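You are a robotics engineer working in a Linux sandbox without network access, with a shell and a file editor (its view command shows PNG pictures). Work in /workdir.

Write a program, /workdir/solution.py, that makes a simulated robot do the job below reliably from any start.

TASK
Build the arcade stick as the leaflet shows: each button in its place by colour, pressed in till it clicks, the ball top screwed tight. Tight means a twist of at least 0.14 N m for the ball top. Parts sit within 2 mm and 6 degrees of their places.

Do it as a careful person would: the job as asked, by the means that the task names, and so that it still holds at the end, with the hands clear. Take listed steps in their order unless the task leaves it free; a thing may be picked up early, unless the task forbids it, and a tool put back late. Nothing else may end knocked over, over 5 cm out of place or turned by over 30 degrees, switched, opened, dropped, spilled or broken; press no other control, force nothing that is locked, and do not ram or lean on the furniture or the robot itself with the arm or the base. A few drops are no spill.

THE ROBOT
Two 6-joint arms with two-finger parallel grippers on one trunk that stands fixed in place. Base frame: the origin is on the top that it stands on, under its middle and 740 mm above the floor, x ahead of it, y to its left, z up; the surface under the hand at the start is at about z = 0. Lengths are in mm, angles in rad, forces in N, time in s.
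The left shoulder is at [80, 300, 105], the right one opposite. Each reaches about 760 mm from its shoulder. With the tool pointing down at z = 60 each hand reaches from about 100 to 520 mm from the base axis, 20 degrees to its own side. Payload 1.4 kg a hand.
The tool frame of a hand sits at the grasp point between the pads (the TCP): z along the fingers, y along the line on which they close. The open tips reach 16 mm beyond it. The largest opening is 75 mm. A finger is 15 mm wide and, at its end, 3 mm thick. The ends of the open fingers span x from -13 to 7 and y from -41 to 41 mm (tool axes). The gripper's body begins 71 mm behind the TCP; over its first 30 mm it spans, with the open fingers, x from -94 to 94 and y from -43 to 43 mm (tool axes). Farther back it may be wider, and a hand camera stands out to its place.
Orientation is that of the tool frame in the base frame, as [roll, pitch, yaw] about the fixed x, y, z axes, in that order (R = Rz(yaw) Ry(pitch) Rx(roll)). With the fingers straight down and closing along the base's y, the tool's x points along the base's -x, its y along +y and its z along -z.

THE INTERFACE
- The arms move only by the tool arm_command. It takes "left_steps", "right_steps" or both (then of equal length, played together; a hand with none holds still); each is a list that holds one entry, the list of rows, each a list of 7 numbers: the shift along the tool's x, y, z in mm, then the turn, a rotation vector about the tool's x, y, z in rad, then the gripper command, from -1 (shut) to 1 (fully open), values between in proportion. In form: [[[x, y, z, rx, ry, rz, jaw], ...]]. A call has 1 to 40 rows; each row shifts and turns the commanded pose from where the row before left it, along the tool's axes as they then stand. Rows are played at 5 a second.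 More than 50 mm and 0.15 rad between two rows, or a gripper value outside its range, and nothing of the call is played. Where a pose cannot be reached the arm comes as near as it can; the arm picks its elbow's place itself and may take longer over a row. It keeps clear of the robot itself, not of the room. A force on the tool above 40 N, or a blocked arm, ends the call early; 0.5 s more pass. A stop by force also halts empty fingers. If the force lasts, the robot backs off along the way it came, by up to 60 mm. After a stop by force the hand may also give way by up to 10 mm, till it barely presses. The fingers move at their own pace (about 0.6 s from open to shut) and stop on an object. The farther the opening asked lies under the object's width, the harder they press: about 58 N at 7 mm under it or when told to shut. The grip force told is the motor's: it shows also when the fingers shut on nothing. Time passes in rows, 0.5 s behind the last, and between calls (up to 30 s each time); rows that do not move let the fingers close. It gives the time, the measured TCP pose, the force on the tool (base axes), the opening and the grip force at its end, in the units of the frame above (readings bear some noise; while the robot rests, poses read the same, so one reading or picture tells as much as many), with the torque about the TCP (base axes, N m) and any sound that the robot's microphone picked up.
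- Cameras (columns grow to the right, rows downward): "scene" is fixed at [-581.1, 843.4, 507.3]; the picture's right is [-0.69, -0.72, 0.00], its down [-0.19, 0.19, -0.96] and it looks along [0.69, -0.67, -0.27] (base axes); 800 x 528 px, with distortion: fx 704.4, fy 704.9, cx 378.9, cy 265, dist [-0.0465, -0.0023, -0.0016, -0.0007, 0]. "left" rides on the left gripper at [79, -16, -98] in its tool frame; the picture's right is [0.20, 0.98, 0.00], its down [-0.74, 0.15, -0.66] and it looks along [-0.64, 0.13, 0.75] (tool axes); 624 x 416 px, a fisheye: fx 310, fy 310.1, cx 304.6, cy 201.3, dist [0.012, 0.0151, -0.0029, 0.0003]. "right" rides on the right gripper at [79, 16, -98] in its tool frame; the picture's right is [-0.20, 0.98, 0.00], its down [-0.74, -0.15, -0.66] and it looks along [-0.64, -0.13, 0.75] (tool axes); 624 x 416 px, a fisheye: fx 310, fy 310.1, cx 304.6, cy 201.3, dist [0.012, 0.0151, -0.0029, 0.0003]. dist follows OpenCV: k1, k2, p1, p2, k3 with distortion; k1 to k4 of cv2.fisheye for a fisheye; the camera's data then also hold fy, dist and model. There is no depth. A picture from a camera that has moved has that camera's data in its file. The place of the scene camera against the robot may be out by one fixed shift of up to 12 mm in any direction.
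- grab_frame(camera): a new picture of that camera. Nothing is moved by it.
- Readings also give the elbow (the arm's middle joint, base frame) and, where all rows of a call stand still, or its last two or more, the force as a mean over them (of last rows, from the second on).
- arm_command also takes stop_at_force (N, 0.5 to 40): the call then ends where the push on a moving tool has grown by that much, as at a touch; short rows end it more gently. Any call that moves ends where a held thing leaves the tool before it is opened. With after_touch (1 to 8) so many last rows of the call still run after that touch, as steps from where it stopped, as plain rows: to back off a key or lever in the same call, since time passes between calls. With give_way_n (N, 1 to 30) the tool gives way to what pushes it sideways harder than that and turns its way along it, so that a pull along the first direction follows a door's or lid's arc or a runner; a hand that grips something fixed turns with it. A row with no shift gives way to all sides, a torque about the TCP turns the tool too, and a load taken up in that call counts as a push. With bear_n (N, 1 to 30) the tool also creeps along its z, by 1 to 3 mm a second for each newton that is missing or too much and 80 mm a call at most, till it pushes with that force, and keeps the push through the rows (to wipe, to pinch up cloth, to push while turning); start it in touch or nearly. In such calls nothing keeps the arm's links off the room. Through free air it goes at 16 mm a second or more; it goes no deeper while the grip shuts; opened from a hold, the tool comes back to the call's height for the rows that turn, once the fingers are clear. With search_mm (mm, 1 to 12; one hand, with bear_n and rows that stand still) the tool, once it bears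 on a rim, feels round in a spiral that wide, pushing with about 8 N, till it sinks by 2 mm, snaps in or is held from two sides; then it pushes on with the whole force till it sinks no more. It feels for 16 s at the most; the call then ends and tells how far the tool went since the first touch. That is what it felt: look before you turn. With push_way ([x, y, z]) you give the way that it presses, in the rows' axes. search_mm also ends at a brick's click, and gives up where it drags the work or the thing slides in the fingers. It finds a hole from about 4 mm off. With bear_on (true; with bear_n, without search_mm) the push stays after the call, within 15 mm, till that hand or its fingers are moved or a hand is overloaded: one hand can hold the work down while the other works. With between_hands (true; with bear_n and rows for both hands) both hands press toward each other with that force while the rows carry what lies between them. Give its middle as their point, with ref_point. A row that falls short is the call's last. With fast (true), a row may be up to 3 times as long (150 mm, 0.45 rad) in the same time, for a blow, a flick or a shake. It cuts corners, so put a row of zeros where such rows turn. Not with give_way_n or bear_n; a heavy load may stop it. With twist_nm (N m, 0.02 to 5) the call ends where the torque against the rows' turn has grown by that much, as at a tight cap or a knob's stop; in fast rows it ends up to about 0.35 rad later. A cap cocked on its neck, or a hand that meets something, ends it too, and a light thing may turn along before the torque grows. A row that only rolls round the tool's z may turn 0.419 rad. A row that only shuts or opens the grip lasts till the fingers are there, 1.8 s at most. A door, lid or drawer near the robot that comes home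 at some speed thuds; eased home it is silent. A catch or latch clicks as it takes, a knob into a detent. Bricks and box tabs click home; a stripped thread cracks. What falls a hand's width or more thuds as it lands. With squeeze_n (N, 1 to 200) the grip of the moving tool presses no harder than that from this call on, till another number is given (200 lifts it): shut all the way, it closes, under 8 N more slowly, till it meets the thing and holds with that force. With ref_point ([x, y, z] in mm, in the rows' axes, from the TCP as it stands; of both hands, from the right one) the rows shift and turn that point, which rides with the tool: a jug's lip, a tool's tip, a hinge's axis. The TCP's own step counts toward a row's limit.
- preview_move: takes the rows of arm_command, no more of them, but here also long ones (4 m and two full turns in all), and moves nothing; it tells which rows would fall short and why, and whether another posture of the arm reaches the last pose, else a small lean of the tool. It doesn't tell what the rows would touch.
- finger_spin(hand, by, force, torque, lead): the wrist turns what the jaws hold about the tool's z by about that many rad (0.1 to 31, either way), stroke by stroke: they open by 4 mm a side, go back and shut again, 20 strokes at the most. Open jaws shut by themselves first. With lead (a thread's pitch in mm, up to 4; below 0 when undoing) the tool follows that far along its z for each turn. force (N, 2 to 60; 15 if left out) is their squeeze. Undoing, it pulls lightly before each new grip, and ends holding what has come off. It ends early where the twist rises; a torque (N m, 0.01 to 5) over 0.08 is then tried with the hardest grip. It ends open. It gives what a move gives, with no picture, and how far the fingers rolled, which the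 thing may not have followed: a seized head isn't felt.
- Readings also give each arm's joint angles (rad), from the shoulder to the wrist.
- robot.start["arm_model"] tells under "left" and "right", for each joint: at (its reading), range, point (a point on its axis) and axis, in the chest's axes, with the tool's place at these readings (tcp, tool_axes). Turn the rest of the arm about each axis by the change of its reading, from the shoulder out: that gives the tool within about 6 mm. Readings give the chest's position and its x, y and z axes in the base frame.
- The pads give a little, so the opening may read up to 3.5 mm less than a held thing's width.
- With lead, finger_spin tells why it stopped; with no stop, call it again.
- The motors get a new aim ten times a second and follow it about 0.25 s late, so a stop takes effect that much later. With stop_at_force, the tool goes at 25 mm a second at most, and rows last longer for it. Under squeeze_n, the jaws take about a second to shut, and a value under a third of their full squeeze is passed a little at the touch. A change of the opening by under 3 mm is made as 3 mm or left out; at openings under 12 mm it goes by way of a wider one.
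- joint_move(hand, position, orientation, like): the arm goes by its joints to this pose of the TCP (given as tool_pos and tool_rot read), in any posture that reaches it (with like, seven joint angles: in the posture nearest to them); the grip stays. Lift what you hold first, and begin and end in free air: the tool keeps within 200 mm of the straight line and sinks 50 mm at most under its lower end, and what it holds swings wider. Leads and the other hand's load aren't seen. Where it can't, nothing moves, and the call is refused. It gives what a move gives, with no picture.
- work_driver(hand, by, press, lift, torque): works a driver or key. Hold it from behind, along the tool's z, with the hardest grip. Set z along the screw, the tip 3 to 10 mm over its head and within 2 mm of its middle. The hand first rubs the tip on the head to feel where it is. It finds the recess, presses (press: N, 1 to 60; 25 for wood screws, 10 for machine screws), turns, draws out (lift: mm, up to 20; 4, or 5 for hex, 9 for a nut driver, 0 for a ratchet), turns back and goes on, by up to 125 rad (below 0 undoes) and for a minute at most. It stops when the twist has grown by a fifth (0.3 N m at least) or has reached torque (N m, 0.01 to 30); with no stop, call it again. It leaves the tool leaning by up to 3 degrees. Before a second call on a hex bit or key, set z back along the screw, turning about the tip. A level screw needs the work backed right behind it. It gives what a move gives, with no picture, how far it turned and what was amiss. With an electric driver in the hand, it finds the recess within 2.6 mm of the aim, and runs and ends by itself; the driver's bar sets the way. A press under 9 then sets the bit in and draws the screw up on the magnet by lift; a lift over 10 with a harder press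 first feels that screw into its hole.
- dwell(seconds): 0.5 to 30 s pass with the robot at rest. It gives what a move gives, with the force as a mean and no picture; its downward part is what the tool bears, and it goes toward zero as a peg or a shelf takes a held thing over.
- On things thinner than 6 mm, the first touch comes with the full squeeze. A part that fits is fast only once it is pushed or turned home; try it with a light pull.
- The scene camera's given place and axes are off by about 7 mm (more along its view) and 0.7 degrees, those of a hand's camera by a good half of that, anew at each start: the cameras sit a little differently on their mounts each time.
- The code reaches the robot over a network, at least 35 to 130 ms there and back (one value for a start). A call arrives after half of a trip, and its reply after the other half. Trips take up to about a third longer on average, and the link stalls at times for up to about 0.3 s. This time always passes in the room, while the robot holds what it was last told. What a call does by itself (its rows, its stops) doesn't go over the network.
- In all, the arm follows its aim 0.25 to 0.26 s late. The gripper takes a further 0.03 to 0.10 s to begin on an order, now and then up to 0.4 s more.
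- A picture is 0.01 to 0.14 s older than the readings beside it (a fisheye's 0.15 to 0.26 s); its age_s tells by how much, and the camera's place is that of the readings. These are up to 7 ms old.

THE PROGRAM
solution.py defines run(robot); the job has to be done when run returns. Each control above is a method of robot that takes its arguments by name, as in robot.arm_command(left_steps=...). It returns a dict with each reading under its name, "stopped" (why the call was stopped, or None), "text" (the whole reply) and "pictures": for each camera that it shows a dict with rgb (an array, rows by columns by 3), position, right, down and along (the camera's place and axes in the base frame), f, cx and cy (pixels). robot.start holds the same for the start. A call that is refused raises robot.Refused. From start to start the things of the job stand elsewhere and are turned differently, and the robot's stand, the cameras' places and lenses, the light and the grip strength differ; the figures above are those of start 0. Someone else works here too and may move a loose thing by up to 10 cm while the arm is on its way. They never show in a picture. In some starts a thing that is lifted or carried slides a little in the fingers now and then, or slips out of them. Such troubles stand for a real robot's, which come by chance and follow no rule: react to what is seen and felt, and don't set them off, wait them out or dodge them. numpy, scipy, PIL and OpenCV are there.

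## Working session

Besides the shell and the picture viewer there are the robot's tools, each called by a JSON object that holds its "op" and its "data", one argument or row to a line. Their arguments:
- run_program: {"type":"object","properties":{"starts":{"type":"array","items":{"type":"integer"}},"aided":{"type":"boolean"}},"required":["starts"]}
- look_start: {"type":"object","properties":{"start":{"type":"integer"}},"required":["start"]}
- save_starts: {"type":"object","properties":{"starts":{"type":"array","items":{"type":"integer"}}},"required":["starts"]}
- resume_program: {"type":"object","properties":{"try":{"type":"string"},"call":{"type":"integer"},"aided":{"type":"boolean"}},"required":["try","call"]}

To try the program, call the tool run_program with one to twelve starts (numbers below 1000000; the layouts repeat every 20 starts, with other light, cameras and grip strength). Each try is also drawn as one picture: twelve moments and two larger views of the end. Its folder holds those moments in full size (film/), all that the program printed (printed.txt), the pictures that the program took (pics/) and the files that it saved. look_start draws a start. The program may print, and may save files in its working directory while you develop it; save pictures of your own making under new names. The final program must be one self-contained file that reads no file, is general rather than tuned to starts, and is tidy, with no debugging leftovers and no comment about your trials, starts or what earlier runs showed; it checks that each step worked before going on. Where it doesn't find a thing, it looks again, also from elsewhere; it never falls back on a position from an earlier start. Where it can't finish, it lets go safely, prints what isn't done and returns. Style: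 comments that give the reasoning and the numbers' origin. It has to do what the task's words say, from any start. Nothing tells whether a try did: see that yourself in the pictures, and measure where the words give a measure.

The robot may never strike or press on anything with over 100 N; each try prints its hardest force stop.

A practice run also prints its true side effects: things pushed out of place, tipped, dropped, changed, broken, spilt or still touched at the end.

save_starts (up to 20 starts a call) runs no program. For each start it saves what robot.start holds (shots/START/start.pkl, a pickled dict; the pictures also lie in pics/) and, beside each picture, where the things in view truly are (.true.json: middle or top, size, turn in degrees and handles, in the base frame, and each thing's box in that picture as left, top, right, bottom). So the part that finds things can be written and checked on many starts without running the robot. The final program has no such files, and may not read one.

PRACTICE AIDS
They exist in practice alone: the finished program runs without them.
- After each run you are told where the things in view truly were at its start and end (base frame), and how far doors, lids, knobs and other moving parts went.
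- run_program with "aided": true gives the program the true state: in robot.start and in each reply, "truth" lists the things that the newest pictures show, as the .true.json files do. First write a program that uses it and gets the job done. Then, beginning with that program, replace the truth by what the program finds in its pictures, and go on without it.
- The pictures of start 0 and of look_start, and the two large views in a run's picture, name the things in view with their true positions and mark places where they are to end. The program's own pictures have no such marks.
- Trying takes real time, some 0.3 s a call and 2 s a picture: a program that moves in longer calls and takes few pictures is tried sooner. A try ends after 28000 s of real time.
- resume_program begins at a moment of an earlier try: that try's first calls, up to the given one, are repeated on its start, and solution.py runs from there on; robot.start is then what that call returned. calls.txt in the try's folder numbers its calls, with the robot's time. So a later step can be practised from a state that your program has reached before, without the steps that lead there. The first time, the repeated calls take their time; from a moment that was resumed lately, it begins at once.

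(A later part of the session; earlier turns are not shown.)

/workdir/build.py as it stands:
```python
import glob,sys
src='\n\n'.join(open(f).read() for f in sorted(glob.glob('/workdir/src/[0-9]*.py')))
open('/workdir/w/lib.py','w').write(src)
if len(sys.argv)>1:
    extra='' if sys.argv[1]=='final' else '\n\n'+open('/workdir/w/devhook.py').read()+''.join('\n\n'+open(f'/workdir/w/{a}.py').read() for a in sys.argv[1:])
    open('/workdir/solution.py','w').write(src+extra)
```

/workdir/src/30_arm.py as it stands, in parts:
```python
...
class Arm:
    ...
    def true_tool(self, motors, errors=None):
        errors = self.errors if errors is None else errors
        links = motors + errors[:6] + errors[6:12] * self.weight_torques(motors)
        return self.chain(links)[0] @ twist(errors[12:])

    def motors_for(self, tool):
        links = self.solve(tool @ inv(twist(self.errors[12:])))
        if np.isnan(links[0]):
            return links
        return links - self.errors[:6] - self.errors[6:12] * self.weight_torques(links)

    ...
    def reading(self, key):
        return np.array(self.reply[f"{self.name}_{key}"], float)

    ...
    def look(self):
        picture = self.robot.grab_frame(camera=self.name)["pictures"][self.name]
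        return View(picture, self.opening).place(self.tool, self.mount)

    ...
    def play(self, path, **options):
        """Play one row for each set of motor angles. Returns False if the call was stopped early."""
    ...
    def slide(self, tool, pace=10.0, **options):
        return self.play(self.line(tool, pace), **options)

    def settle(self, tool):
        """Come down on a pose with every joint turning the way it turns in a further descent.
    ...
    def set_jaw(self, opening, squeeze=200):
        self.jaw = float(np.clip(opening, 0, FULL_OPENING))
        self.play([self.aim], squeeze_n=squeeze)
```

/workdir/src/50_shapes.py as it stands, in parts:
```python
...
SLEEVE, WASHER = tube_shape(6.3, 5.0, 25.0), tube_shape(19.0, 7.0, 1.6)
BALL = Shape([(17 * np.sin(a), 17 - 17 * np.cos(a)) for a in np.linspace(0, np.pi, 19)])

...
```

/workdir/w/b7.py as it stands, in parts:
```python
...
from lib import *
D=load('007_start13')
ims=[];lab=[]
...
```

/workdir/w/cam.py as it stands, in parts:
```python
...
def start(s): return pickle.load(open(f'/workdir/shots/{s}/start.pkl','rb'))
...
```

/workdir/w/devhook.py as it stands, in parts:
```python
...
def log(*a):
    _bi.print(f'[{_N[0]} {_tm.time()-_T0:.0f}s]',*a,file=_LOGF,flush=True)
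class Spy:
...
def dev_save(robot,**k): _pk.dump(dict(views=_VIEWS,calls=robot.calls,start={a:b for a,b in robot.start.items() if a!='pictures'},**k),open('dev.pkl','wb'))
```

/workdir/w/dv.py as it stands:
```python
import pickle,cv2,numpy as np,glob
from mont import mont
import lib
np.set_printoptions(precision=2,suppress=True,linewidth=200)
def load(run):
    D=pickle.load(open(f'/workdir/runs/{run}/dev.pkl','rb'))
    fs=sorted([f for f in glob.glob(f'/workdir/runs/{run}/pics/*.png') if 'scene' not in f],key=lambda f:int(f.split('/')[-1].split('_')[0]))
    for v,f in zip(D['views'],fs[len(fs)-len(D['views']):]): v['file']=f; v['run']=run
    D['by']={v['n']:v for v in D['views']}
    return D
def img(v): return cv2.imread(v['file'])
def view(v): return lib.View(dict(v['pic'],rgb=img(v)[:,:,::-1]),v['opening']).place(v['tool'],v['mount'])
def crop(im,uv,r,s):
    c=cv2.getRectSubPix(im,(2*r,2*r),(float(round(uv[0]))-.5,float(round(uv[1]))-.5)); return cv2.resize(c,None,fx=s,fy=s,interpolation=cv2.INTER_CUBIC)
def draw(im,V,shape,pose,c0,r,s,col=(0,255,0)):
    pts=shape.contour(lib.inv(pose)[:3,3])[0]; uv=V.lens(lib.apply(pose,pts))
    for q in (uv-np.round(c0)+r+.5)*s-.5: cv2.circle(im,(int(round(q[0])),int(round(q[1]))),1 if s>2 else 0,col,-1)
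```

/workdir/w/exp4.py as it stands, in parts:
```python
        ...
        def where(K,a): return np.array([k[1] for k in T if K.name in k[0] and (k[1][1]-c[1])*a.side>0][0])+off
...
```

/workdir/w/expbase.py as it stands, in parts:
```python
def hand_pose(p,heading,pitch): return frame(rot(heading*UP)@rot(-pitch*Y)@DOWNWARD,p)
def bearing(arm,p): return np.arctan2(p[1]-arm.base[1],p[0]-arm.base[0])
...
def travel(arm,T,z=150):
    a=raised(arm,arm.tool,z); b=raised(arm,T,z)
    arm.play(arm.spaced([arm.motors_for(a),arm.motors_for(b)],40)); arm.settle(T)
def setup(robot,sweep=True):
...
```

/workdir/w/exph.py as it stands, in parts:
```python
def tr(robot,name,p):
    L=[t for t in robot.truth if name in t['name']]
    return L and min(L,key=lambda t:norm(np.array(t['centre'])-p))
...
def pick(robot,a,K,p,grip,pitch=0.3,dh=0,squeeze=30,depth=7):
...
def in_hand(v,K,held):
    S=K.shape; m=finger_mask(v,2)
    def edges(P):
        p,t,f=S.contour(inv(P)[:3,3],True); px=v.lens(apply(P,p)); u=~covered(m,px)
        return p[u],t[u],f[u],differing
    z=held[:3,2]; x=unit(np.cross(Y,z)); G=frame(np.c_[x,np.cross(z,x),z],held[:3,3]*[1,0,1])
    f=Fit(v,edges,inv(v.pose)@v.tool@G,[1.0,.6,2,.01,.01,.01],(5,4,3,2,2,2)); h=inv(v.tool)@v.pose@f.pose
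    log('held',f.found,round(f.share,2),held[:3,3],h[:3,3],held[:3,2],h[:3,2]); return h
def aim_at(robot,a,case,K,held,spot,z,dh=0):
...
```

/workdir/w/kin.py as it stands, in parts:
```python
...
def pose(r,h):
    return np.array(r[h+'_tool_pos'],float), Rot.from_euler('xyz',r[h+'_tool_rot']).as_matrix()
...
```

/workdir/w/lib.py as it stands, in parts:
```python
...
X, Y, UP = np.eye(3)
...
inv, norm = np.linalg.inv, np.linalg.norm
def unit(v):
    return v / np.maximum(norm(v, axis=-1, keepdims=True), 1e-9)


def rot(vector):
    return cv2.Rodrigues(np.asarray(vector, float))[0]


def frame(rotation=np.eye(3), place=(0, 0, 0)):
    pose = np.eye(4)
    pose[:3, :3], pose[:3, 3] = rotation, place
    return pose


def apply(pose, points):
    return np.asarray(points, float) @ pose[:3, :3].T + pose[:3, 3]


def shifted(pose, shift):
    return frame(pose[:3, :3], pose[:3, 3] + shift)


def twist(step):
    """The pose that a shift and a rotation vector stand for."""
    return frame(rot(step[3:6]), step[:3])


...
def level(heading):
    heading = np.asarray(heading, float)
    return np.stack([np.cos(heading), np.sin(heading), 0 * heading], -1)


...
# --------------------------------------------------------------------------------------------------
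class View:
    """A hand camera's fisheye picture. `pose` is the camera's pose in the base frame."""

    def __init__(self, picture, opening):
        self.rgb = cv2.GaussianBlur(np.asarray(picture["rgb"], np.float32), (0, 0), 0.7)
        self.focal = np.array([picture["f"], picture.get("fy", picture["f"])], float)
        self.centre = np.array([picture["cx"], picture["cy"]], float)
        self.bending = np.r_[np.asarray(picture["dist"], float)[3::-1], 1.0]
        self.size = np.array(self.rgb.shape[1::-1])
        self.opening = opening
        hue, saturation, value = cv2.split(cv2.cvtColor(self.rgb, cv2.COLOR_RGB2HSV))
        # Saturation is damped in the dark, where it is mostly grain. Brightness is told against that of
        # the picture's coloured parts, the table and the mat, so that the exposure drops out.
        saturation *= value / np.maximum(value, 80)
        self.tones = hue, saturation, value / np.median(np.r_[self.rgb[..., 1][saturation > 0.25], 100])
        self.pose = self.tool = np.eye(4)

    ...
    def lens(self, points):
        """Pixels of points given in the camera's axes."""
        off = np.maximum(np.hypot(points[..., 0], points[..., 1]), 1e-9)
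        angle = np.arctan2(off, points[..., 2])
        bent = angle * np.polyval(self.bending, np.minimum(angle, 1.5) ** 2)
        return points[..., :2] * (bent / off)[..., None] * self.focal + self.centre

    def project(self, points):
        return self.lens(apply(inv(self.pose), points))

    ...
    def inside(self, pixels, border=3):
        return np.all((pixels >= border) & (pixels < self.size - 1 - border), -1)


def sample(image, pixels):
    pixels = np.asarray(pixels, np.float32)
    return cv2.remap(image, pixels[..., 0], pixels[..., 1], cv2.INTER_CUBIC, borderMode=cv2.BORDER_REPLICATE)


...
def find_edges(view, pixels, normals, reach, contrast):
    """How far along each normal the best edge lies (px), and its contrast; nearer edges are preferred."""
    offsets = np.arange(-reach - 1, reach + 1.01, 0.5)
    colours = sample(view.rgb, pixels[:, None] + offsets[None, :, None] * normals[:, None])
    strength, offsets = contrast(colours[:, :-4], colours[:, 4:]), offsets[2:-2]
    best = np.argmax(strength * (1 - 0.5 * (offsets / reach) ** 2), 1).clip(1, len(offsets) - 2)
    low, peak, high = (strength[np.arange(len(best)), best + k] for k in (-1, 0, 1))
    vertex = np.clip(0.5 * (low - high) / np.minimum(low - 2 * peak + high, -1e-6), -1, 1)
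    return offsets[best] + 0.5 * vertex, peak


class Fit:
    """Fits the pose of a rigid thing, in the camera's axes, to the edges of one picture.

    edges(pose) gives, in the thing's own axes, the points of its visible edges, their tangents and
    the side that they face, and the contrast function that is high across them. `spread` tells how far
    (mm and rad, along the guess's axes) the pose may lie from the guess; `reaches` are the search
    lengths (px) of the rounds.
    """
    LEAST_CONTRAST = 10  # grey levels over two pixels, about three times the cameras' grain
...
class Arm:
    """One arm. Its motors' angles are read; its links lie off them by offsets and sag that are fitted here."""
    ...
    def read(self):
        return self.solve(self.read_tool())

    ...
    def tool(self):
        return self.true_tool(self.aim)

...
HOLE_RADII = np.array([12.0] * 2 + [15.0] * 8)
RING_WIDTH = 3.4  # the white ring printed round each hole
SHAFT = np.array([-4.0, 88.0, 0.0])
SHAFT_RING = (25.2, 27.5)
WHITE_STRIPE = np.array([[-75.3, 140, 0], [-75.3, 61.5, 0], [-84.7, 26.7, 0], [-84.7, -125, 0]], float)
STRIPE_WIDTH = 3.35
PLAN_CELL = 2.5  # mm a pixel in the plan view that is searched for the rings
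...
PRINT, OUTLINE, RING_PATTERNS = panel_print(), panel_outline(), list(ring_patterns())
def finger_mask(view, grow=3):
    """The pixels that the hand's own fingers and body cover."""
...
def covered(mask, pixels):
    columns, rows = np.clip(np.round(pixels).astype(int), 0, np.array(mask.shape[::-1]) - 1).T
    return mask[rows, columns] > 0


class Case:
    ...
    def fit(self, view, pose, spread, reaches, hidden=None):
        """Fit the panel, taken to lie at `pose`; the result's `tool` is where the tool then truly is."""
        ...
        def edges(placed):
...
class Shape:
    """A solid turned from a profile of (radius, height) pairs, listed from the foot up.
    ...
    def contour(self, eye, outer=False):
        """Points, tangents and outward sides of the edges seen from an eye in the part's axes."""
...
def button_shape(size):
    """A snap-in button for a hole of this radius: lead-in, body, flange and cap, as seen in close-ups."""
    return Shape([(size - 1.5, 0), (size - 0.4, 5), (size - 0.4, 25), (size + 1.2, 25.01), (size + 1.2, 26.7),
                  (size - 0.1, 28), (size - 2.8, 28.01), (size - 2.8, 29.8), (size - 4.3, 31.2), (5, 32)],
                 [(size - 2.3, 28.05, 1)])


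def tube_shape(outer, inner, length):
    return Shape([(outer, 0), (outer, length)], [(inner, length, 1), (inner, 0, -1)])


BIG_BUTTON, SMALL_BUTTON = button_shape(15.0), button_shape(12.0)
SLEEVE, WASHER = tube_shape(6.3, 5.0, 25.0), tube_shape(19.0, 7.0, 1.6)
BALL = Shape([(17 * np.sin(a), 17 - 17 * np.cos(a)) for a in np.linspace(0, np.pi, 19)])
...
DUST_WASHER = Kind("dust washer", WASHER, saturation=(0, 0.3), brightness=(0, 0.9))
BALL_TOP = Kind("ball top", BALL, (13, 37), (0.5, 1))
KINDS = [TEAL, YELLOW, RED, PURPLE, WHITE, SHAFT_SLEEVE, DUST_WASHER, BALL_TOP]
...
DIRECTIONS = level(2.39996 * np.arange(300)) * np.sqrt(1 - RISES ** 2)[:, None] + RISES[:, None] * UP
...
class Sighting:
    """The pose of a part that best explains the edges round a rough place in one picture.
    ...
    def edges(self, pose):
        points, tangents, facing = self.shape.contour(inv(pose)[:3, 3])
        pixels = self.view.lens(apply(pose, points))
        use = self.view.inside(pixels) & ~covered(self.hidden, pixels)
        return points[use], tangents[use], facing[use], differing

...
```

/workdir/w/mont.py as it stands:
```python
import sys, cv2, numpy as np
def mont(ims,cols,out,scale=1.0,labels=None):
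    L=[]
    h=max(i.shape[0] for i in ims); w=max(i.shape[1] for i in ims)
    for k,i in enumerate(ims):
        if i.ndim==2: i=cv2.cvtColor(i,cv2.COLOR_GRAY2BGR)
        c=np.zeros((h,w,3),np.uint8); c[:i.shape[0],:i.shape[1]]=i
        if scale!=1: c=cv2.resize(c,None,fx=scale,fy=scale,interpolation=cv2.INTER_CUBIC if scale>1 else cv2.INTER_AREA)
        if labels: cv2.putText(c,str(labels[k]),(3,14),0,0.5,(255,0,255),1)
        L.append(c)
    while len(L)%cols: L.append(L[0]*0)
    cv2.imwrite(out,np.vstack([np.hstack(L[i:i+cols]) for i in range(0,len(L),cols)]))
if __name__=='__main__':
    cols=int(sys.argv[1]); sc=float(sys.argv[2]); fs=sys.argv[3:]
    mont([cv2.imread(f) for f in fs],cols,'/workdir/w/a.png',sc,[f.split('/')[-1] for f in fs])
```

```bash
cd /workdir/w && cat > b8.py <<'E'
from dv import *
from lib import *
D=load('008_start1')
ims=[];lab=[]
for n in (50,51,66,75,90,91,112,113,136,137,145,152):
    v=D['by'][n]; V=view(v)
    c0=V.project(apply(D['case'],SHAFT+30*UP)); near=norm(V.tool[:3,3]-apply(D['case'],SHAFT))<110
    ims.append(crop(img(v),c0,90,2) if near else crop(img(v),c0,45,4)); lab.append(n)
mont(ims,4,'a.png',1,lab)
mont([img(D['by'][n]) for n in (51,137,136,152)],2,'b.png',1)
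E
python3 b8.py
```

```text
(no output)
```

View /workdir/w/a.png

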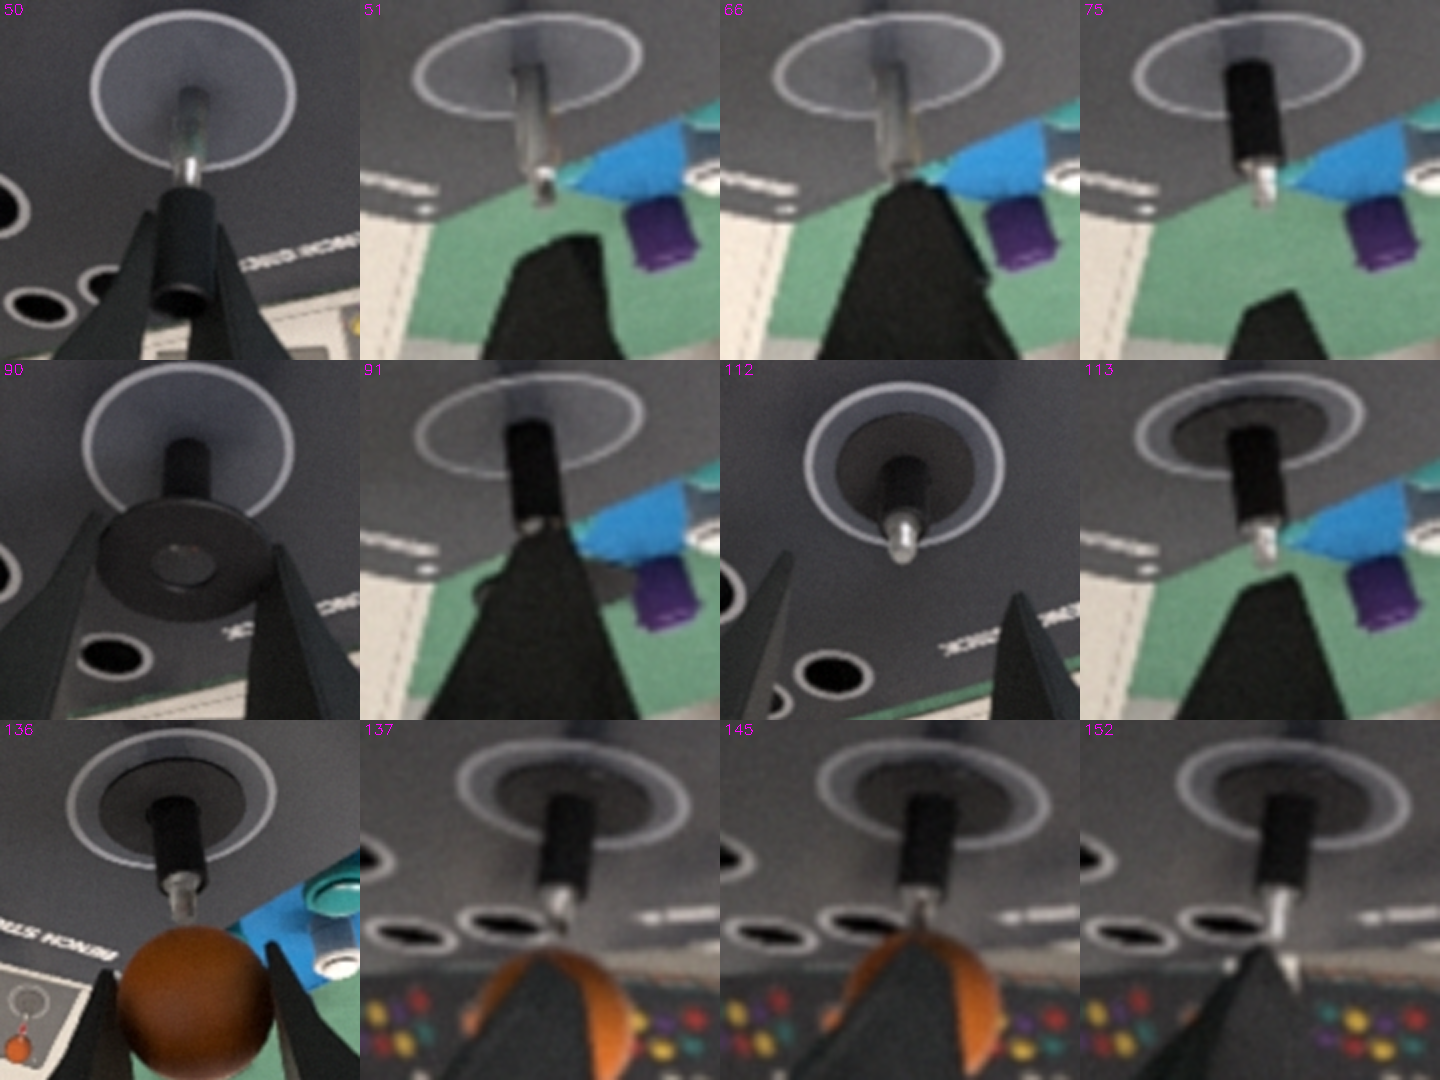

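View /workdir/w/b.png

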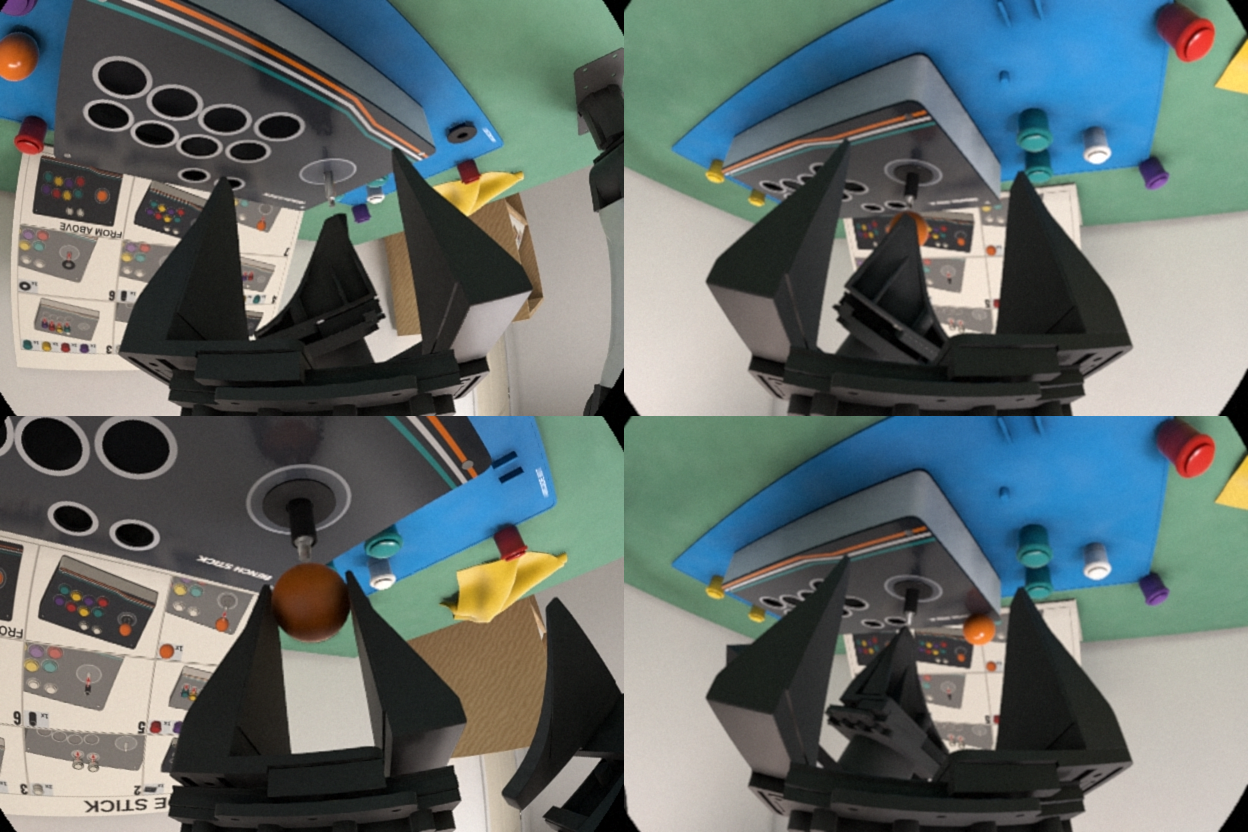

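```bash
cd /workdir/w && cat > b9.py <<'E'
from dv import *
from lib import *
import lib
P,F,rim=PRINT
grp=np.concatenate([[2*k]*c+[2*k+1]*c for k,c in enumerate([28]*10+[48])]); grp=np.r_[grp,[-1]*(len(P)-len(grp))]
for run in ('006_start0','006_start10','006_start13','008_start1'):
  D=load(run)
  for h in('left','right'):
   for gam in (1,2.2):
    rows=[]
    for v in D['views']:
        if v['tag'] not in('survey','calib') or v['h']!=h: continue
        V=view(v); c=Case(); a=Arm.__new__(Arm)
        f=c.fit(V,D['case'],[10]*3+[.05]*3,(12,10,8,6,4,3,2,2))
        if f.share<.7 or f.found<300: continue
        if gam!=1: V.rgb=cv2.GaussianBlur(((img(v)[:,:,::-1]/255.)**gam*400).astype(np.float32),(0,0),0.7); f=c.fit(V,f.case,[10]*3+[.05]*3,(2,2))
        px=V.project(apply(f.case,P)); n=unit(V.project(apply(f.case,P+.05*np.cross(F,UP)))-px)[:,::-1]*[-1,1]
        g=np.sum(n*(V.project(apply(f.case,P+.1*F))-px),1)*10; n*=np.sign(g)[:,None]; g=abs(g)
        o,s=find_edges(V,px,n,2,whiter); u=V.inside(px)&~covered(finger_mask(V),px)&(s>20)&(g>1.0)&(grp>=0)&(abs(o)<1.5)
        rows.append(np.c_[o,g,grp,F[:,:2]][u])
    R=np.vstack(rows); G=R[:,2].astype(int)
    A=np.zeros((len(R),2+6+22)); i=np.arange(len(R)); A[i,G%2*(G<20)+(G>=20)]=1
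    A[i,2+np.where(G<4,0,np.where(G<20,2,4))+G%2]=R[:,1]*(1-2*(G%2))
    A[i,8+G//2*2]=R[:,1]*R[:,3]; A[i,9+G//2*2]=R[:,1]*R[:,4]
    x=np.linalg.lstsq(A,R[:,0],rcond=None)[0]
    print(run,h,gam,len(R),'bias',x[:2],'dr',x[2:8],'sd',np.std(A@x-R[:,0]).round(2),x[8:].round(1) if gam==1 else '')
E
python3 b9.py
```

```text
006_start0 left 1 1652 bias [-0.4  -0.15] dr [-0.   -0.12  0.04 -0.17 -0.1  -0.19] sd 0.15 [ 0.1  0.   0.1 -0.1 -0.  -0.  -0.   0.   0.  -0.1 -0.  -0.1 -0.1 -0.  -0.1  0.  -0.1 -0.  -0.1 -0.1 -0.1  0.1]
006_start0 left 2.2 1653 bias [ 0.02 -0.05] dr [ 0.05 -0.28  0.06 -0.28 -0.1  -0.24] sd 0.14 
006_start0 right 1 1804 bias [-0.37 -0.07] dr [-0.15 -0.06  0.01 -0.12 -0.17 -0.12] sd 0.16 [ 0.2 -0.1  0.1 -0.1  0.  -0.   0.1 -0.   0.  -0.1  0.  -0.1 -0.1  0.  -0.  -0.  -0.  -0.  -0.  -0.1 -0.1  0.1]
006_start0 right 2.2 1811 bias [-0.03  0.06] dr [ 0.02 -0.2   0.09 -0.2  -0.21 -0.17] sd 0.15 
006_start10 left 1 1609 bias [-0.72 -0.5 ] dr [-0.01 -0.23  0.05 -0.29 -0.01 -0.26] sd 0.2 [ 0.  -0.   0.1 -0.1 -0.1 -0.  -0.1 -0.1  0.1 -0.1  0.1 -0.2 -0.1 -0.1 -0.1 -0.  -0.1 -0.  -0.1 -0.1 -0.1  0.1]
006_start10 left 2.2 1614 bias [-0.35 -0.39] dr [ 0.22 -0.52  0.26 -0.49  0.02 -0.38] sd 0.17 
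006_start10 right 1 1599 bias [-0.49 -0.08] dr [-0.07 -0.05  0.08 -0.12 -0.21 -0.12] sd 0.16 [ 0.  -0.2  0.1 -0.2 -0.  -0.   0.  -0.1 -0.  -0.1 -0.  -0.1 -0.1  0.  -0.1 -0.  -0.1 -0.  -0.  -0.1 -0.1  0.1]
006_start10 right 2.2 1605 bias [-0.05  0.06] dr [ 0.02 -0.18  0.1  -0.2  -0.26 -0.19] sd 0.14 
006_start13 left 1 1735 bias [-0.4  -0.25] dr [ 0.02 -0.19  0.05 -0.24 -0.05 -0.24] sd 0.15 [ 0.1  0.   0.2 -0.1 -0.  -0.  -0.1 -0.   0.  -0.1 -0.  -0.1 -0.1 -0.  -0.1  0.  -0.1 -0.  -0.1 -0.1 -0.1  0.1]
006_start13 left 2.2 1742 bias [ 0.03 -0.19] dr [-0.01 -0.36  0.03 -0.37 -0.03 -0.31] sd 0.16 
006_start13 right 1 1541 bias [-0.66 -0.21] dr [-0.16 -0.08  0.07 -0.17 -0.24 -0.15] sd 0.21 [ 0.  -0.1  0.1 -0.1 -0.1 -0.1 -0.  -0.1 -0.1 -0.1 -0.1 -0.1 -0.1  0.  -0.1 -0.  -0.1 -0.  -0.  -0.1 -0.1  0.1]
006_start13 right 2.2 1540 bias [-0.27 -0.13] dr [ 0.09 -0.31  0.23 -0.31 -0.23 -0.25] sd 0.15 
008_start1 left 1 1716 bias [-0.63 -0.39] dr [-0.   -0.19  0.05 -0.26 -0.03 -0.26] sd 0.2 [ 0.1 -0.   0.1 -0.1 -0.1 -0.  -0.  -0.1  0.  -0.1  0.  -0.2 -0.1 -0.  -0.1 -0.  -0.  -0.  -0.1 -0.1 -0.1  0.1]
008_start1 left 2.2 1721 bias [-0.16 -0.27] dr [ 0.11 -0.42  0.14 -0.41 -0.02 -0.32] sd 0.16 
008_start1 right 1 1762 bias [-0.34 -0.  ] dr [-0.19 -0.    0.01 -0.09 -0.23 -0.1 ] sd 0.16 [ 0.1 -0.2  0.1 -0.1 -0.  -0.   0.  -0.   0.  -0.1  0.  -0.1 -0.1  0.  -0.   0.  -0.  -0.  -0.  -0.1 -0.1  0.1]
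008_start1 right 2.2 1773 bias [0.01 0.1 ] dr [-0.04 -0.16  0.06 -0.17 -0.25 -0.14] sd 0.14 
```

```bash
cd /workdir && python3 - <<'E'
s=open('src/20_view.py').read()
s=s.replace('''        self.rgb = cv2.GaussianBlur(np.asarray(picture["rgb"], np.float32), (0, 0), 0.7)
''','''        self.light = cv2.GaussianBlur((np.asarray(picture["rgb"], np.float32) / 255) ** GAMMA, (0, 0), 0.7)
        self.rgb = 255 * self.light ** (1 / GAMMA)
''')
s=s.replace('class View:','GAMMA = 2.2\n\n\nclass View:')
a=s.index('    offsets = np.arange(-reach - 1'); b=s.index('class Fit:')
s=s[:a]+'''    offsets, rows = np.arange(-reach - 2.5, reach + 2.51, 0.5), np.arange(len(pixels))
    light = np.maximum(sample(view.light, pixels[:, None] + offsets[None, :, None] * normals[:, None]), 0)
    colours, steps, offsets = 255 * light ** (1 / GAMMA), light[:, 4:] - light[:, :-4], offsets[2:-2]
    strength = contrast(colours[:, :-4], colours[:, 4:])
    rough = 3 + np.argmax((strength * (1 - 0.5 * (offsets / reach) ** 2))[:, 3:-3], 1)
    # The lens blurs light, not grey levels, in which bright things look half a pixel too large.
    rise = np.sum(steps * steps[rows, rough][:, None], -1)
    best = rough - 2 + np.argmax(rise[rows[:, None], rough[:, None] + np.arange(-2, 3)], 1)
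    low, peak, high = (rise[rows, best + k] for k in (-1, 0, 1))
    vertex = np.clip(0.5 * (low - high) / np.minimum(low - 2 * peak + high, -1e-12), -1, 1)
    return offsets[best] + 0.5 * vertex, strength[rows, rough]


'''+s[b:]
open('src/20_view.py','w').write(s)
s=open('src/40_case.py').read()
s=s.replace('RING_WIDTH = 3.4','RING_WIDTH = 3.2').replace('SHAFT_RING = (25.2, 27.5)','SHAFT_RING = (25.0, 27.3)').replace('STRIPE_WIDTH = 3.35','STRIPE_WIDTH = 3.2')
open('src/40_case.py','w').write(s)
s=open('src/50_shapes.py').read()
s=s.replace('tube_shape(6.3, 5.0, 25.0)','tube_shape(6.0, 4.8, 25.0)')
open('src/50_shapes.py','w').write(s)
E
python3 build.py; cd w; cat > c1.py <<'E'
from dv import *
from lib import *
import lib,collections,sys
from scipy.optimize import least_squares
S=collections.defaultdict(list)
for run in ('006_start0','006_start13','006_start10'):
    D=load(run)
    c=[t['centre'] for v in D['views'] for t in v['truth'] if 'case' in t['name']][0]
    off=(D['case'][:3,3]-c)*[1,1,0]
    for v in D['views']:
        if isinstance(v['tag'],str): continue
        V=view(v); p=np.array(v['tag'][1]['centre'])+off
        K=[k for k in KINDS if k.name in v['tag'][0]][0]
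        s=Sighting(V,K,p,DIRECTIONS[:1] if K is BALL_TOP else DIRECTIONS[:20] if 'button' in K.name else DIRECTIONS[:160],24,floor=5)
        if s.share<.6: continue
        P=inv(V.pose)@s.pose; pts,tg,fc,_=s.edges(P); px=V.lens(apply(P,pts)); n=unit(V.lens(apply(P,pts+.05*tg))-px)[:,::-1]*[-1,1]
        o,st=find_edges(V,px,n,2,differing); u=(st>14)&(abs(o)<1.8)
        sg=np.sign(np.sum(n*(V.lens(apply(P,pts+.05*fc))-px),1))
        S[K.shape].append((V,P,(px+o[:,None]*n)[u],(n*sg[:,None])[u],v['tag'][1],s.pose))
def solve(L,make,x0,names):
    x0=np.array(x0,float); k=len(x0); Ps=[l[1] for l in L]; x=x0.copy()
    def res(sh,l,P):
        V=l[0]; pts,tg,fc=sh.contour(inv(P)[:3,3]); px=V.lens(apply(P,pts)); n=unit(V.lens(apply(P,pts+.05*tg))-px)[:,::-1]*[-1,1]
        n*=np.sign(np.sum(n*(V.lens(apply(P,pts+.05*fc))-px),1))[:,None]
        j=np.argmin(norm(l[2][:,None]-px,axis=-1)+5*(1-l[3]@n.T),1); return np.sum((l[2]-px[j])*n[j],1)
    for it in range(8):
        H=np.eye(k)/1.0; g=(x-x0)/1.0; keep=[]; rs=[]
        for l,P in zip(L,Ps):
            r=res(make(*x),l,P); w=1/(1+(r/.4)**2)**2; rs.append(r)
            A=np.clip(np.stack([res(make(*(x+d)),l,P)-r for d in 1e-3*np.eye(k)],1)/1e-3,-4,4)
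            B=np.stack([res(make(*x),l,P@twist(d))-r for d in 1e-5*np.eye(6)[:5]],1)/1e-5; w*=abs(B).max(1)<200
            BB=inv(B.T@(B*w[:,None])+1e-2*np.eye(5)); AB=A.T@(B*w[:,None]); br=B.T@(w*r)
            H+=A.T@(A*w[:,None])-AB@BB@AB.T; g=g+A.T@(w*r)-AB@BB@br; keep.append((BB,AB,br))
        dx=-np.linalg.solve(H,g); x+=dx
        Ps=[P@twist(np.r_[-BB@(br+AB.T@dx),0]) for P,(BB,AB,br) in zip(Ps,keep)]
    print(dict(zip(names.split(),x.round(2).tolist())),np.sqrt(np.diag(inv(H)))*.3,np.median(abs(np.concatenate(rs))))
    print(np.array([(l[0].pose@P)[2,3]-l[4]['centre'][2] for l,P in zip(L,Ps)]).round(1))
    print(np.array([np.degrees((l[0].pose@P)[:3,2]@unit(l[0].pose[:3,2]*[1,1,0])) for l,P in zip(L,Ps) if l[4]['tilt']==0]).round(1))
def btn(size):
    return lambda rf,zl,rb,zf,z1,r2,z2,rc,z3,r4,z4,rg: Shape([(size+rf,0),(size+rb,zl),(size+rb,zf),(size+1.2,zf+.01),(size+1.2,z1),(size+r2,z2),(size+rc,z2+.01),(size+rc,z3),(size+r4,z4),(3,32)],[(size+rg,z2+.05,1)])
for sh,size in((BIG_BUTTON,15),(SMALL_BUTTON,12)): solve(S[sh],btn(size),[-1.5,5,-.4,24,26.7,-.1,28,-2.8,29.8,-4.3,31.2,-2.3],'rf zl rb zf z1 r2 z2 rc z3 r4 z4 rg')
solve(S[WASHER],lambda i,l:tube_shape(19,i,l),[7,1.6],'i l'); solve(S[SLEEVE],lambda i,l:tube_shape(6,i,l),[4.8,25],'i l')
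E
time python3 c1.py
```

```text
{'rf': -1.95, 'zl': 3.37, 'rb': -0.49, 'zf': 24.09, 'z1': 26.06, 'r2': 0.05, 'z2': 27.4, 'rc': -3.12, 'z3': 30.13, 'r4': -4.41, 'z4': 31.08, 'rg': -2.38} [0.04 0.07 0.01 0.07 0.04 0.05 0.06 0.01 0.04 0.23 0.17 0.01] 0.21720758145803098
[ 2.8  2.9 -0.9 -0.4  1.5  1.6  1.3  3.3  2.6  0.3 -0.5  3.6  3.   0.7 -3.5 -2.1  0.5  0.7 -0.9  0.8  0.7  1.9  2.8  0.9  1.  -0.9  0.2  1.3  4.2  4.2  1.1  2.4  3.9  0.2  0.3  2.9  2.3]
[ 0.9  0.1  0.3 -0.  -0.   0.2  0.1  0.8  1.  -0.  -0.   0.9  4.3  5.2  0.2  0.8  7.8  0.4  0.7  1.   0.5  0.4  0.4  0.2  0.1 -0.1  0.   0.1 -0.  -0.4  1.   0.3  0.9  0. ]
{'rf': -2.02, 'zl': 4.31, 'rb': -0.49, 'zf': 24.64, 'z1': 26.91, 'r2': 0.29, 'z2': 27.85, 'rc': -3.01, 'z3': 29.77, 'r4': -3.53, 'z4': 31.31, 'rg': -2.43} [0.07 0.11 0.02 0.12 0.06 0.1  0.1  0.04 0.16 0.09 0.1  0.03] 0.1752486922967138
[ 1.3  0.8 -0.3  0.9 -1.3  0.3  1.1  3.3  1.9]
[1.4 1.4 0.9 1.5 7.  1.6 1.3 1.2 2.2]
{'i': 6.95, 'l': 1.68} [0.01 0.07] 0.1783199462858749
[ 2.3  2.7 -1.  -0.6  2.9  2.4]
[0.5 0.7 0.5 0.  0.9 0.5]
{'i': 5.74, 'l': 24.19} [0.05 0.09] 0.141664863830948
[7.1 6.7 5.4 5.2]
[]
real	0m27.701s
user	0m27.064s
sys	0m0.693s
```

```bash
cd /workdir && python3 - <<'E'
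s=open('src/50_shapes.py').read()
a=s.index('    return Shape([(size - 1.5'); b=s.index('def tube_shape')
s=s[:a]+'''    return Shape([(size - 2, 0), (size - 0.5, 3.8), (size - 0.5, 24.1), (size + 1.2, 24.11), (size + 1.2, 26.3),
                  (size + 0.1, 27.5), (size - 3.05, 27.51), (size - 3.05, 30), (size - 4.2, 31.2), (3, 32)],
                 [(size - 2.4, 27.55, 1)])


'''+s[b:]
s=s.replace('tube_shape(6.0, 4.8, 25.0)','tube_shape(6.25, 5.9, 25.0)')
open('src/50_shapes.py','w').write(s)
E
python3 build.py; cd w; cat > c2.py <<'E'
from dv import *
from lib import *
ims=[];lab=[]
def in_hand(v,K,held,sp):
    S=K.shape; m=finger_mask(v,2)
    def edges(P):
        p,t,f=S.contour(inv(P)[:3,3],K is not DUST_WASHER); px=v.lens(apply(P,p)); u=~covered(m,px)
        return p[u],t[u],f[u],differing
    z=held[:3,2]; x=unit(np.cross(Y,z)); G=frame(np.c_[x,np.cross(z,x),z],held[:3,3])
    return Fit(v,edges,inv(v.pose)@v.tool@G,sp,(4,3,2,2,2))
for run,ns in (('007_start13',(47,49,51,145,147,191,193)),('008_start13',(47,49,51,53,55,131,133,135,137)),('008_start1',(48,50,88,90,128,130,132,134,136))):
    D=load(run)
    for n in ns:
        v=D['by'][n]; V=view(v); K=[k for k in KINDS if k.name==v['tag']][0]
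        c=np.array([t['centre'] for t in v['truth'] if 'case' in t['name']][0]); c[2]=56
        t=min([t for t in v['truth'] if K.name in t['name']],key=lambda t:norm(t['centre']-V.tool[:3,3]))
        f=Case().fit(V,D['case'],[10]*3+[.05]*3,(12,10,8,6,4,3,2,2))
        P=f.case@frame(place=t['centre']-c); h=inv(V.tool)@P
        g=in_hand(V,K,h,[5,5,5,.02,.02,.01]); h2=inv(V.tool)@V.pose@g.pose
        print(n,K.name,t['tilt'],f.found,round(f.share,2),'true',h[:3,3],'err',h2[:3,3]-h[:3,3],g.found,round(g.share,2))
        c0=V.project(P[:3,3]); im=crop(img(v),c0,50,3); im=(255*(im/255.)**.7).astype(np.uint8); draw(im,V,K.shape,g.pose,c0,50,3); ims.append(im); lab.append(n)
mont(ims[::2]+ims[-8:-7],5,'a.png',1,lab[::2]+lab[-8:-7])
E
python3 c2.py
```

```text
47 white button 0 573 0.96 true [-2.12  0.54 20.9 ] err [ 0.91 -0.56 -0.92] 67 0.84
49 white button 3 587 0.95 true [-1.62  0.37 20.88] err [ 1.1  -0.54 -1.72] 62 0.78
51 white button 3 579 0.95 true [-1.95  0.52 21.1 ] err [ 1.26 -0.76 -1.61] 63 0.8
145 yellow button 0 564 0.82 true [-2.54 -0.2  19.98] err [ 0.9   0.08 -1.23] 78 0.89
147 yellow button 7 583 0.86 true [-2.5   0.25 20.33] err [ 1.71 -0.22 -2.23] 63 0.75
191 purple button 0 619 0.86 true [-2.42 -0.4  20.86] err [ 0.46  0.7  -1.44] 70 0.79
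193 purple button 7 602 0.87 true [-2.14  0.15 20.99] err [-1.57 -0.86  2.9 ] 64 0.69
47 yellow button 1 573 0.84 true [-2.4   0.08 20.16] err [ 0.38 -0.31 -1.17] 73 0.83
49 yellow button 1 575 0.84 true [-2.53  0.34 20.56] err [ 0.8  -0.46 -1.96] 67 0.77
51 yellow button 1 576 0.85 true [-2.47  0.28 20.49] err [ 0.49 -0.49 -1.56] 68 0.77
53 yellow button 1 573 0.85 true [-2.43 -0.36 20.74] err [ 0.63  0.16 -2.01] 70 0.8
55 yellow button 1 574 0.84 true [-2.21 -0.01 20.44] err [ 0.14 -0.27 -1.34] 65 0.74
131 white button 1 482 0.92 true [-1.43 -0.54 21.9 ] err [ 2.97  0.9  -2.39] 64 0.79
133 white button 1 457 0.92 true [-0.78  0.03 22.14] err [ 0.93  0.01 -1.97] 58 0.72
135 white button 0 461 0.92 true [-1.17  0.65 22.62] err [ 1.38 -0.66 -2.45] 61 0.75
137 white button 0 454 0.92 true [-1.51  0.33 22.4 ] err [ 1.73 -0.27 -2.42] 58 0.73
48 shaft sleeve 1 709 0.96 true [ 3.77 -0.17  5.47] err [-0.21  0.25 -0.53] 29 0.97
50 shaft sleeve 1 675 0.93 true [ 4.2  -0.17  4.75] err [-0.92  0.31  0.73] 24 0.8
88 dust washer 0 659 0.95 true [-0.48  0.01  9.67] err [-0.95  0.08  0.79] 81 0.62
90 dust washer 1 635 0.92 true [-0.45  0.07  9.88] err [-1.51 -0.01  1.45] 87 0.67
128 ball top 2 351 0.94 true [-4.78  0.23  8.8 ] err [ 2.64  0.31 -1.81] 55 0.62
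130 ball top 2 374 0.95 true [-5.14 -0.17  9.39] err [1.59 0.25 0.02] 71 0.78
132 ball top 2 368 0.94 true [-4.92  0.26  9.64] err [ 1.43 -0.19 -0.29] 72 0.79
134 ball top 2 372 0.95 true [-4.86 -0.09  8.74] err [1.38 0.13 0.59] 72 0.79
136 ball top 2 371 0.94 true [-5.26  0.04  9.6 ] err [ 1.79  0.02 -0.28] 74 0.81
```

View /workdir/w/a.png

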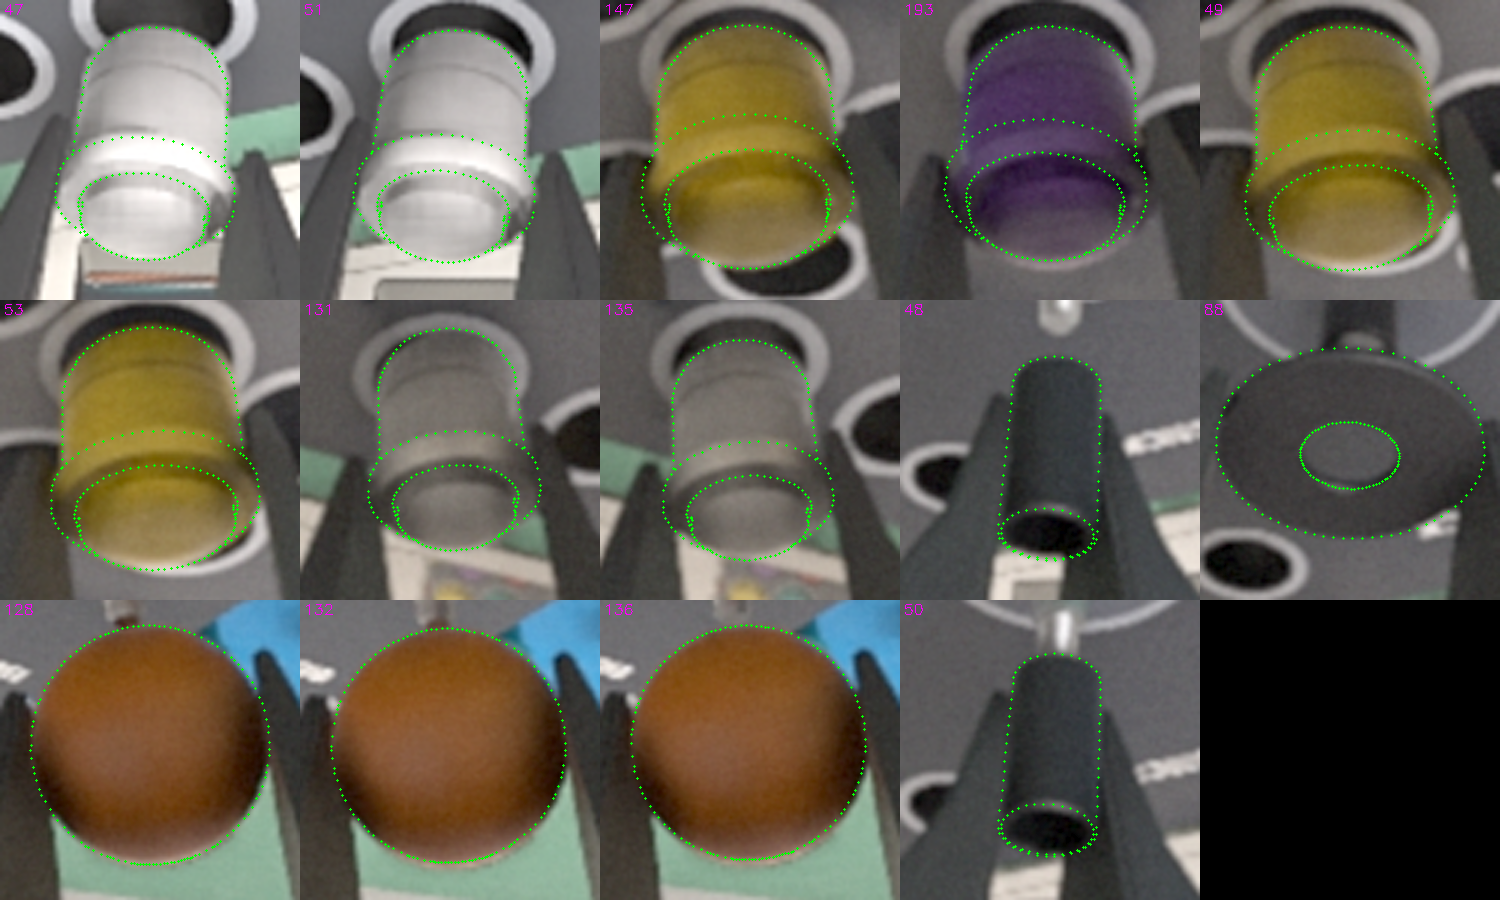

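```bash
cd /workdir && sed -i 's/Shape(\[(17 \* np.sin(a), 17 - 17 \* np.cos(a))/Shape([(17.25 * np.sin(a), 17.25 - 17.25 * np.cos(a))/' src/50_shapes.py && sed -i 's/\[1.0,.6,2,.01,.01,.01\],(5,4,3,2,2,2)/[3.0,1,3,.01,.01,.01],(8,6,5,4,3,2,2,2)/' w/exph.py && cat > w/exp5.py <<'E'
def watch(a,case):
    s=apply(case.pose,SHAFT); b=bearing(a,s); p=s-level(b)*150; p[2]=135
    a.jaw=75; travel(a,hand_pose(p,b,0.5),150)
def run(robot):
    robot=Spy(robot)
    try:
        arms,case,sight=setup(robot,False); L,R=arms
        T={}
        for v in _VIEWS:
            for t in v['truth']: T[t['name'],tuple(t['centre'])]=t
        for t in robot.start['truth']: T[t['name'],tuple(t['centre'])]=t
        c=np.array([k[1] for k in T if 'case' in k[0]][0]); off=(case.pose[:3,3]-c)*[1,1,0]
        def where(K,a): return np.array([k[1] for k in T if K.name in k[0] and (k[1][1]-c[1])*a.side>0][0])+off
        watch(L,case); a=R; K=BALL_TOP; robot.tag=K.name
        held=pick(robot,a,K,where(K,a),0,pitch=0.5,dh=-0.2,depth=1,squeeze=200); in_hand(a.look(),K,held)
        s=apply(case.pose,SHAFT); travel(a,hand_pose(s*[1,1,0]+[-30,0,250],bearing(a,s),0.7),150); L.settle(hand_pose(L.tool[:3,3],bearing(L,s),1.1)); L.look(); watch(L,case)
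        travel(a,hand_pose(s*[1,1,0]+[0,0,150],bearing(a,s),0.5),150)
        held,B=aim_at(robot,a,case,K,held,SHAFT+35*UP,17+4); L.look()
        T0=a.tool; z0=B[2,3]-35-17; b=bearing(a,s)
        for o in ((0,0),(1,0),(-1,0),(2,0),(-2,0),(0,1.5),(0,-1.5),(0,0),(1,0),(-1,0),(2,0),(-2,0)):
            T1=shifted(T0,o[0]*level(b)+o[1]*level(b+np.pi/2)); a.settle(T1); a.look(); log('OFFSET',o,tr(robot,K.name,s))
            T2=shifted(T1,-(z0+6)*UP); a.slide(T2,2); log('in',st(a)); a.look(); t=tr(robot,K.name,s); log(t)
            robot.k=getattr(robot,'kk',0) if False else 0
            _N.append(0)
            if len(_N)>8 and t['centre'][2]<107: break
            a.slide(shifted(T1,2*UP))
        L.look()
        T2=shifted(a.true_tool(a.read()),-3*UP)
        piv=frame(place=(T2@held)[:3,3])
        def at(t,dz=0): return a.motors_for(shifted(piv@frame(rot(t*UP))@inv(piv)@T2,dz*UP))
        for t0,t1 in ((0,0.35),(0.35,0.7),(0.7,0),(0,-0.7)):
            a.play([at(t) for t in np.linspace(t0,t1,7)]); log('turn',st(a)); L.look(); log(tr(robot,K.name,s))
        for k in range(40):
              a.set_jaw(46); a.play([at(t,3-0.15*k) for t in np.linspace(-0.7,0.7,12)]); a.set_jaw(0,12)
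              a.play([at(t,-0.15*k) for t in np.linspace(0.7,-0.7,12)]); log('turn',k,st(a),a.opening); L.look(); log(tr(robot,K.name,s))
              if a.opening<20 or abs(a.reading('moment')[2])>0.25: break
        a.set_jaw(46); a.slide(shifted(a.tool,30*UP)); a.look(); L.look()
    except Exception: log(_tb.format_exc()); print(_tb.format_exc())
    dev_save(robot,case=case.pose)
E
python3 build.py expbase exph exp5
```

```text
(no output)
```

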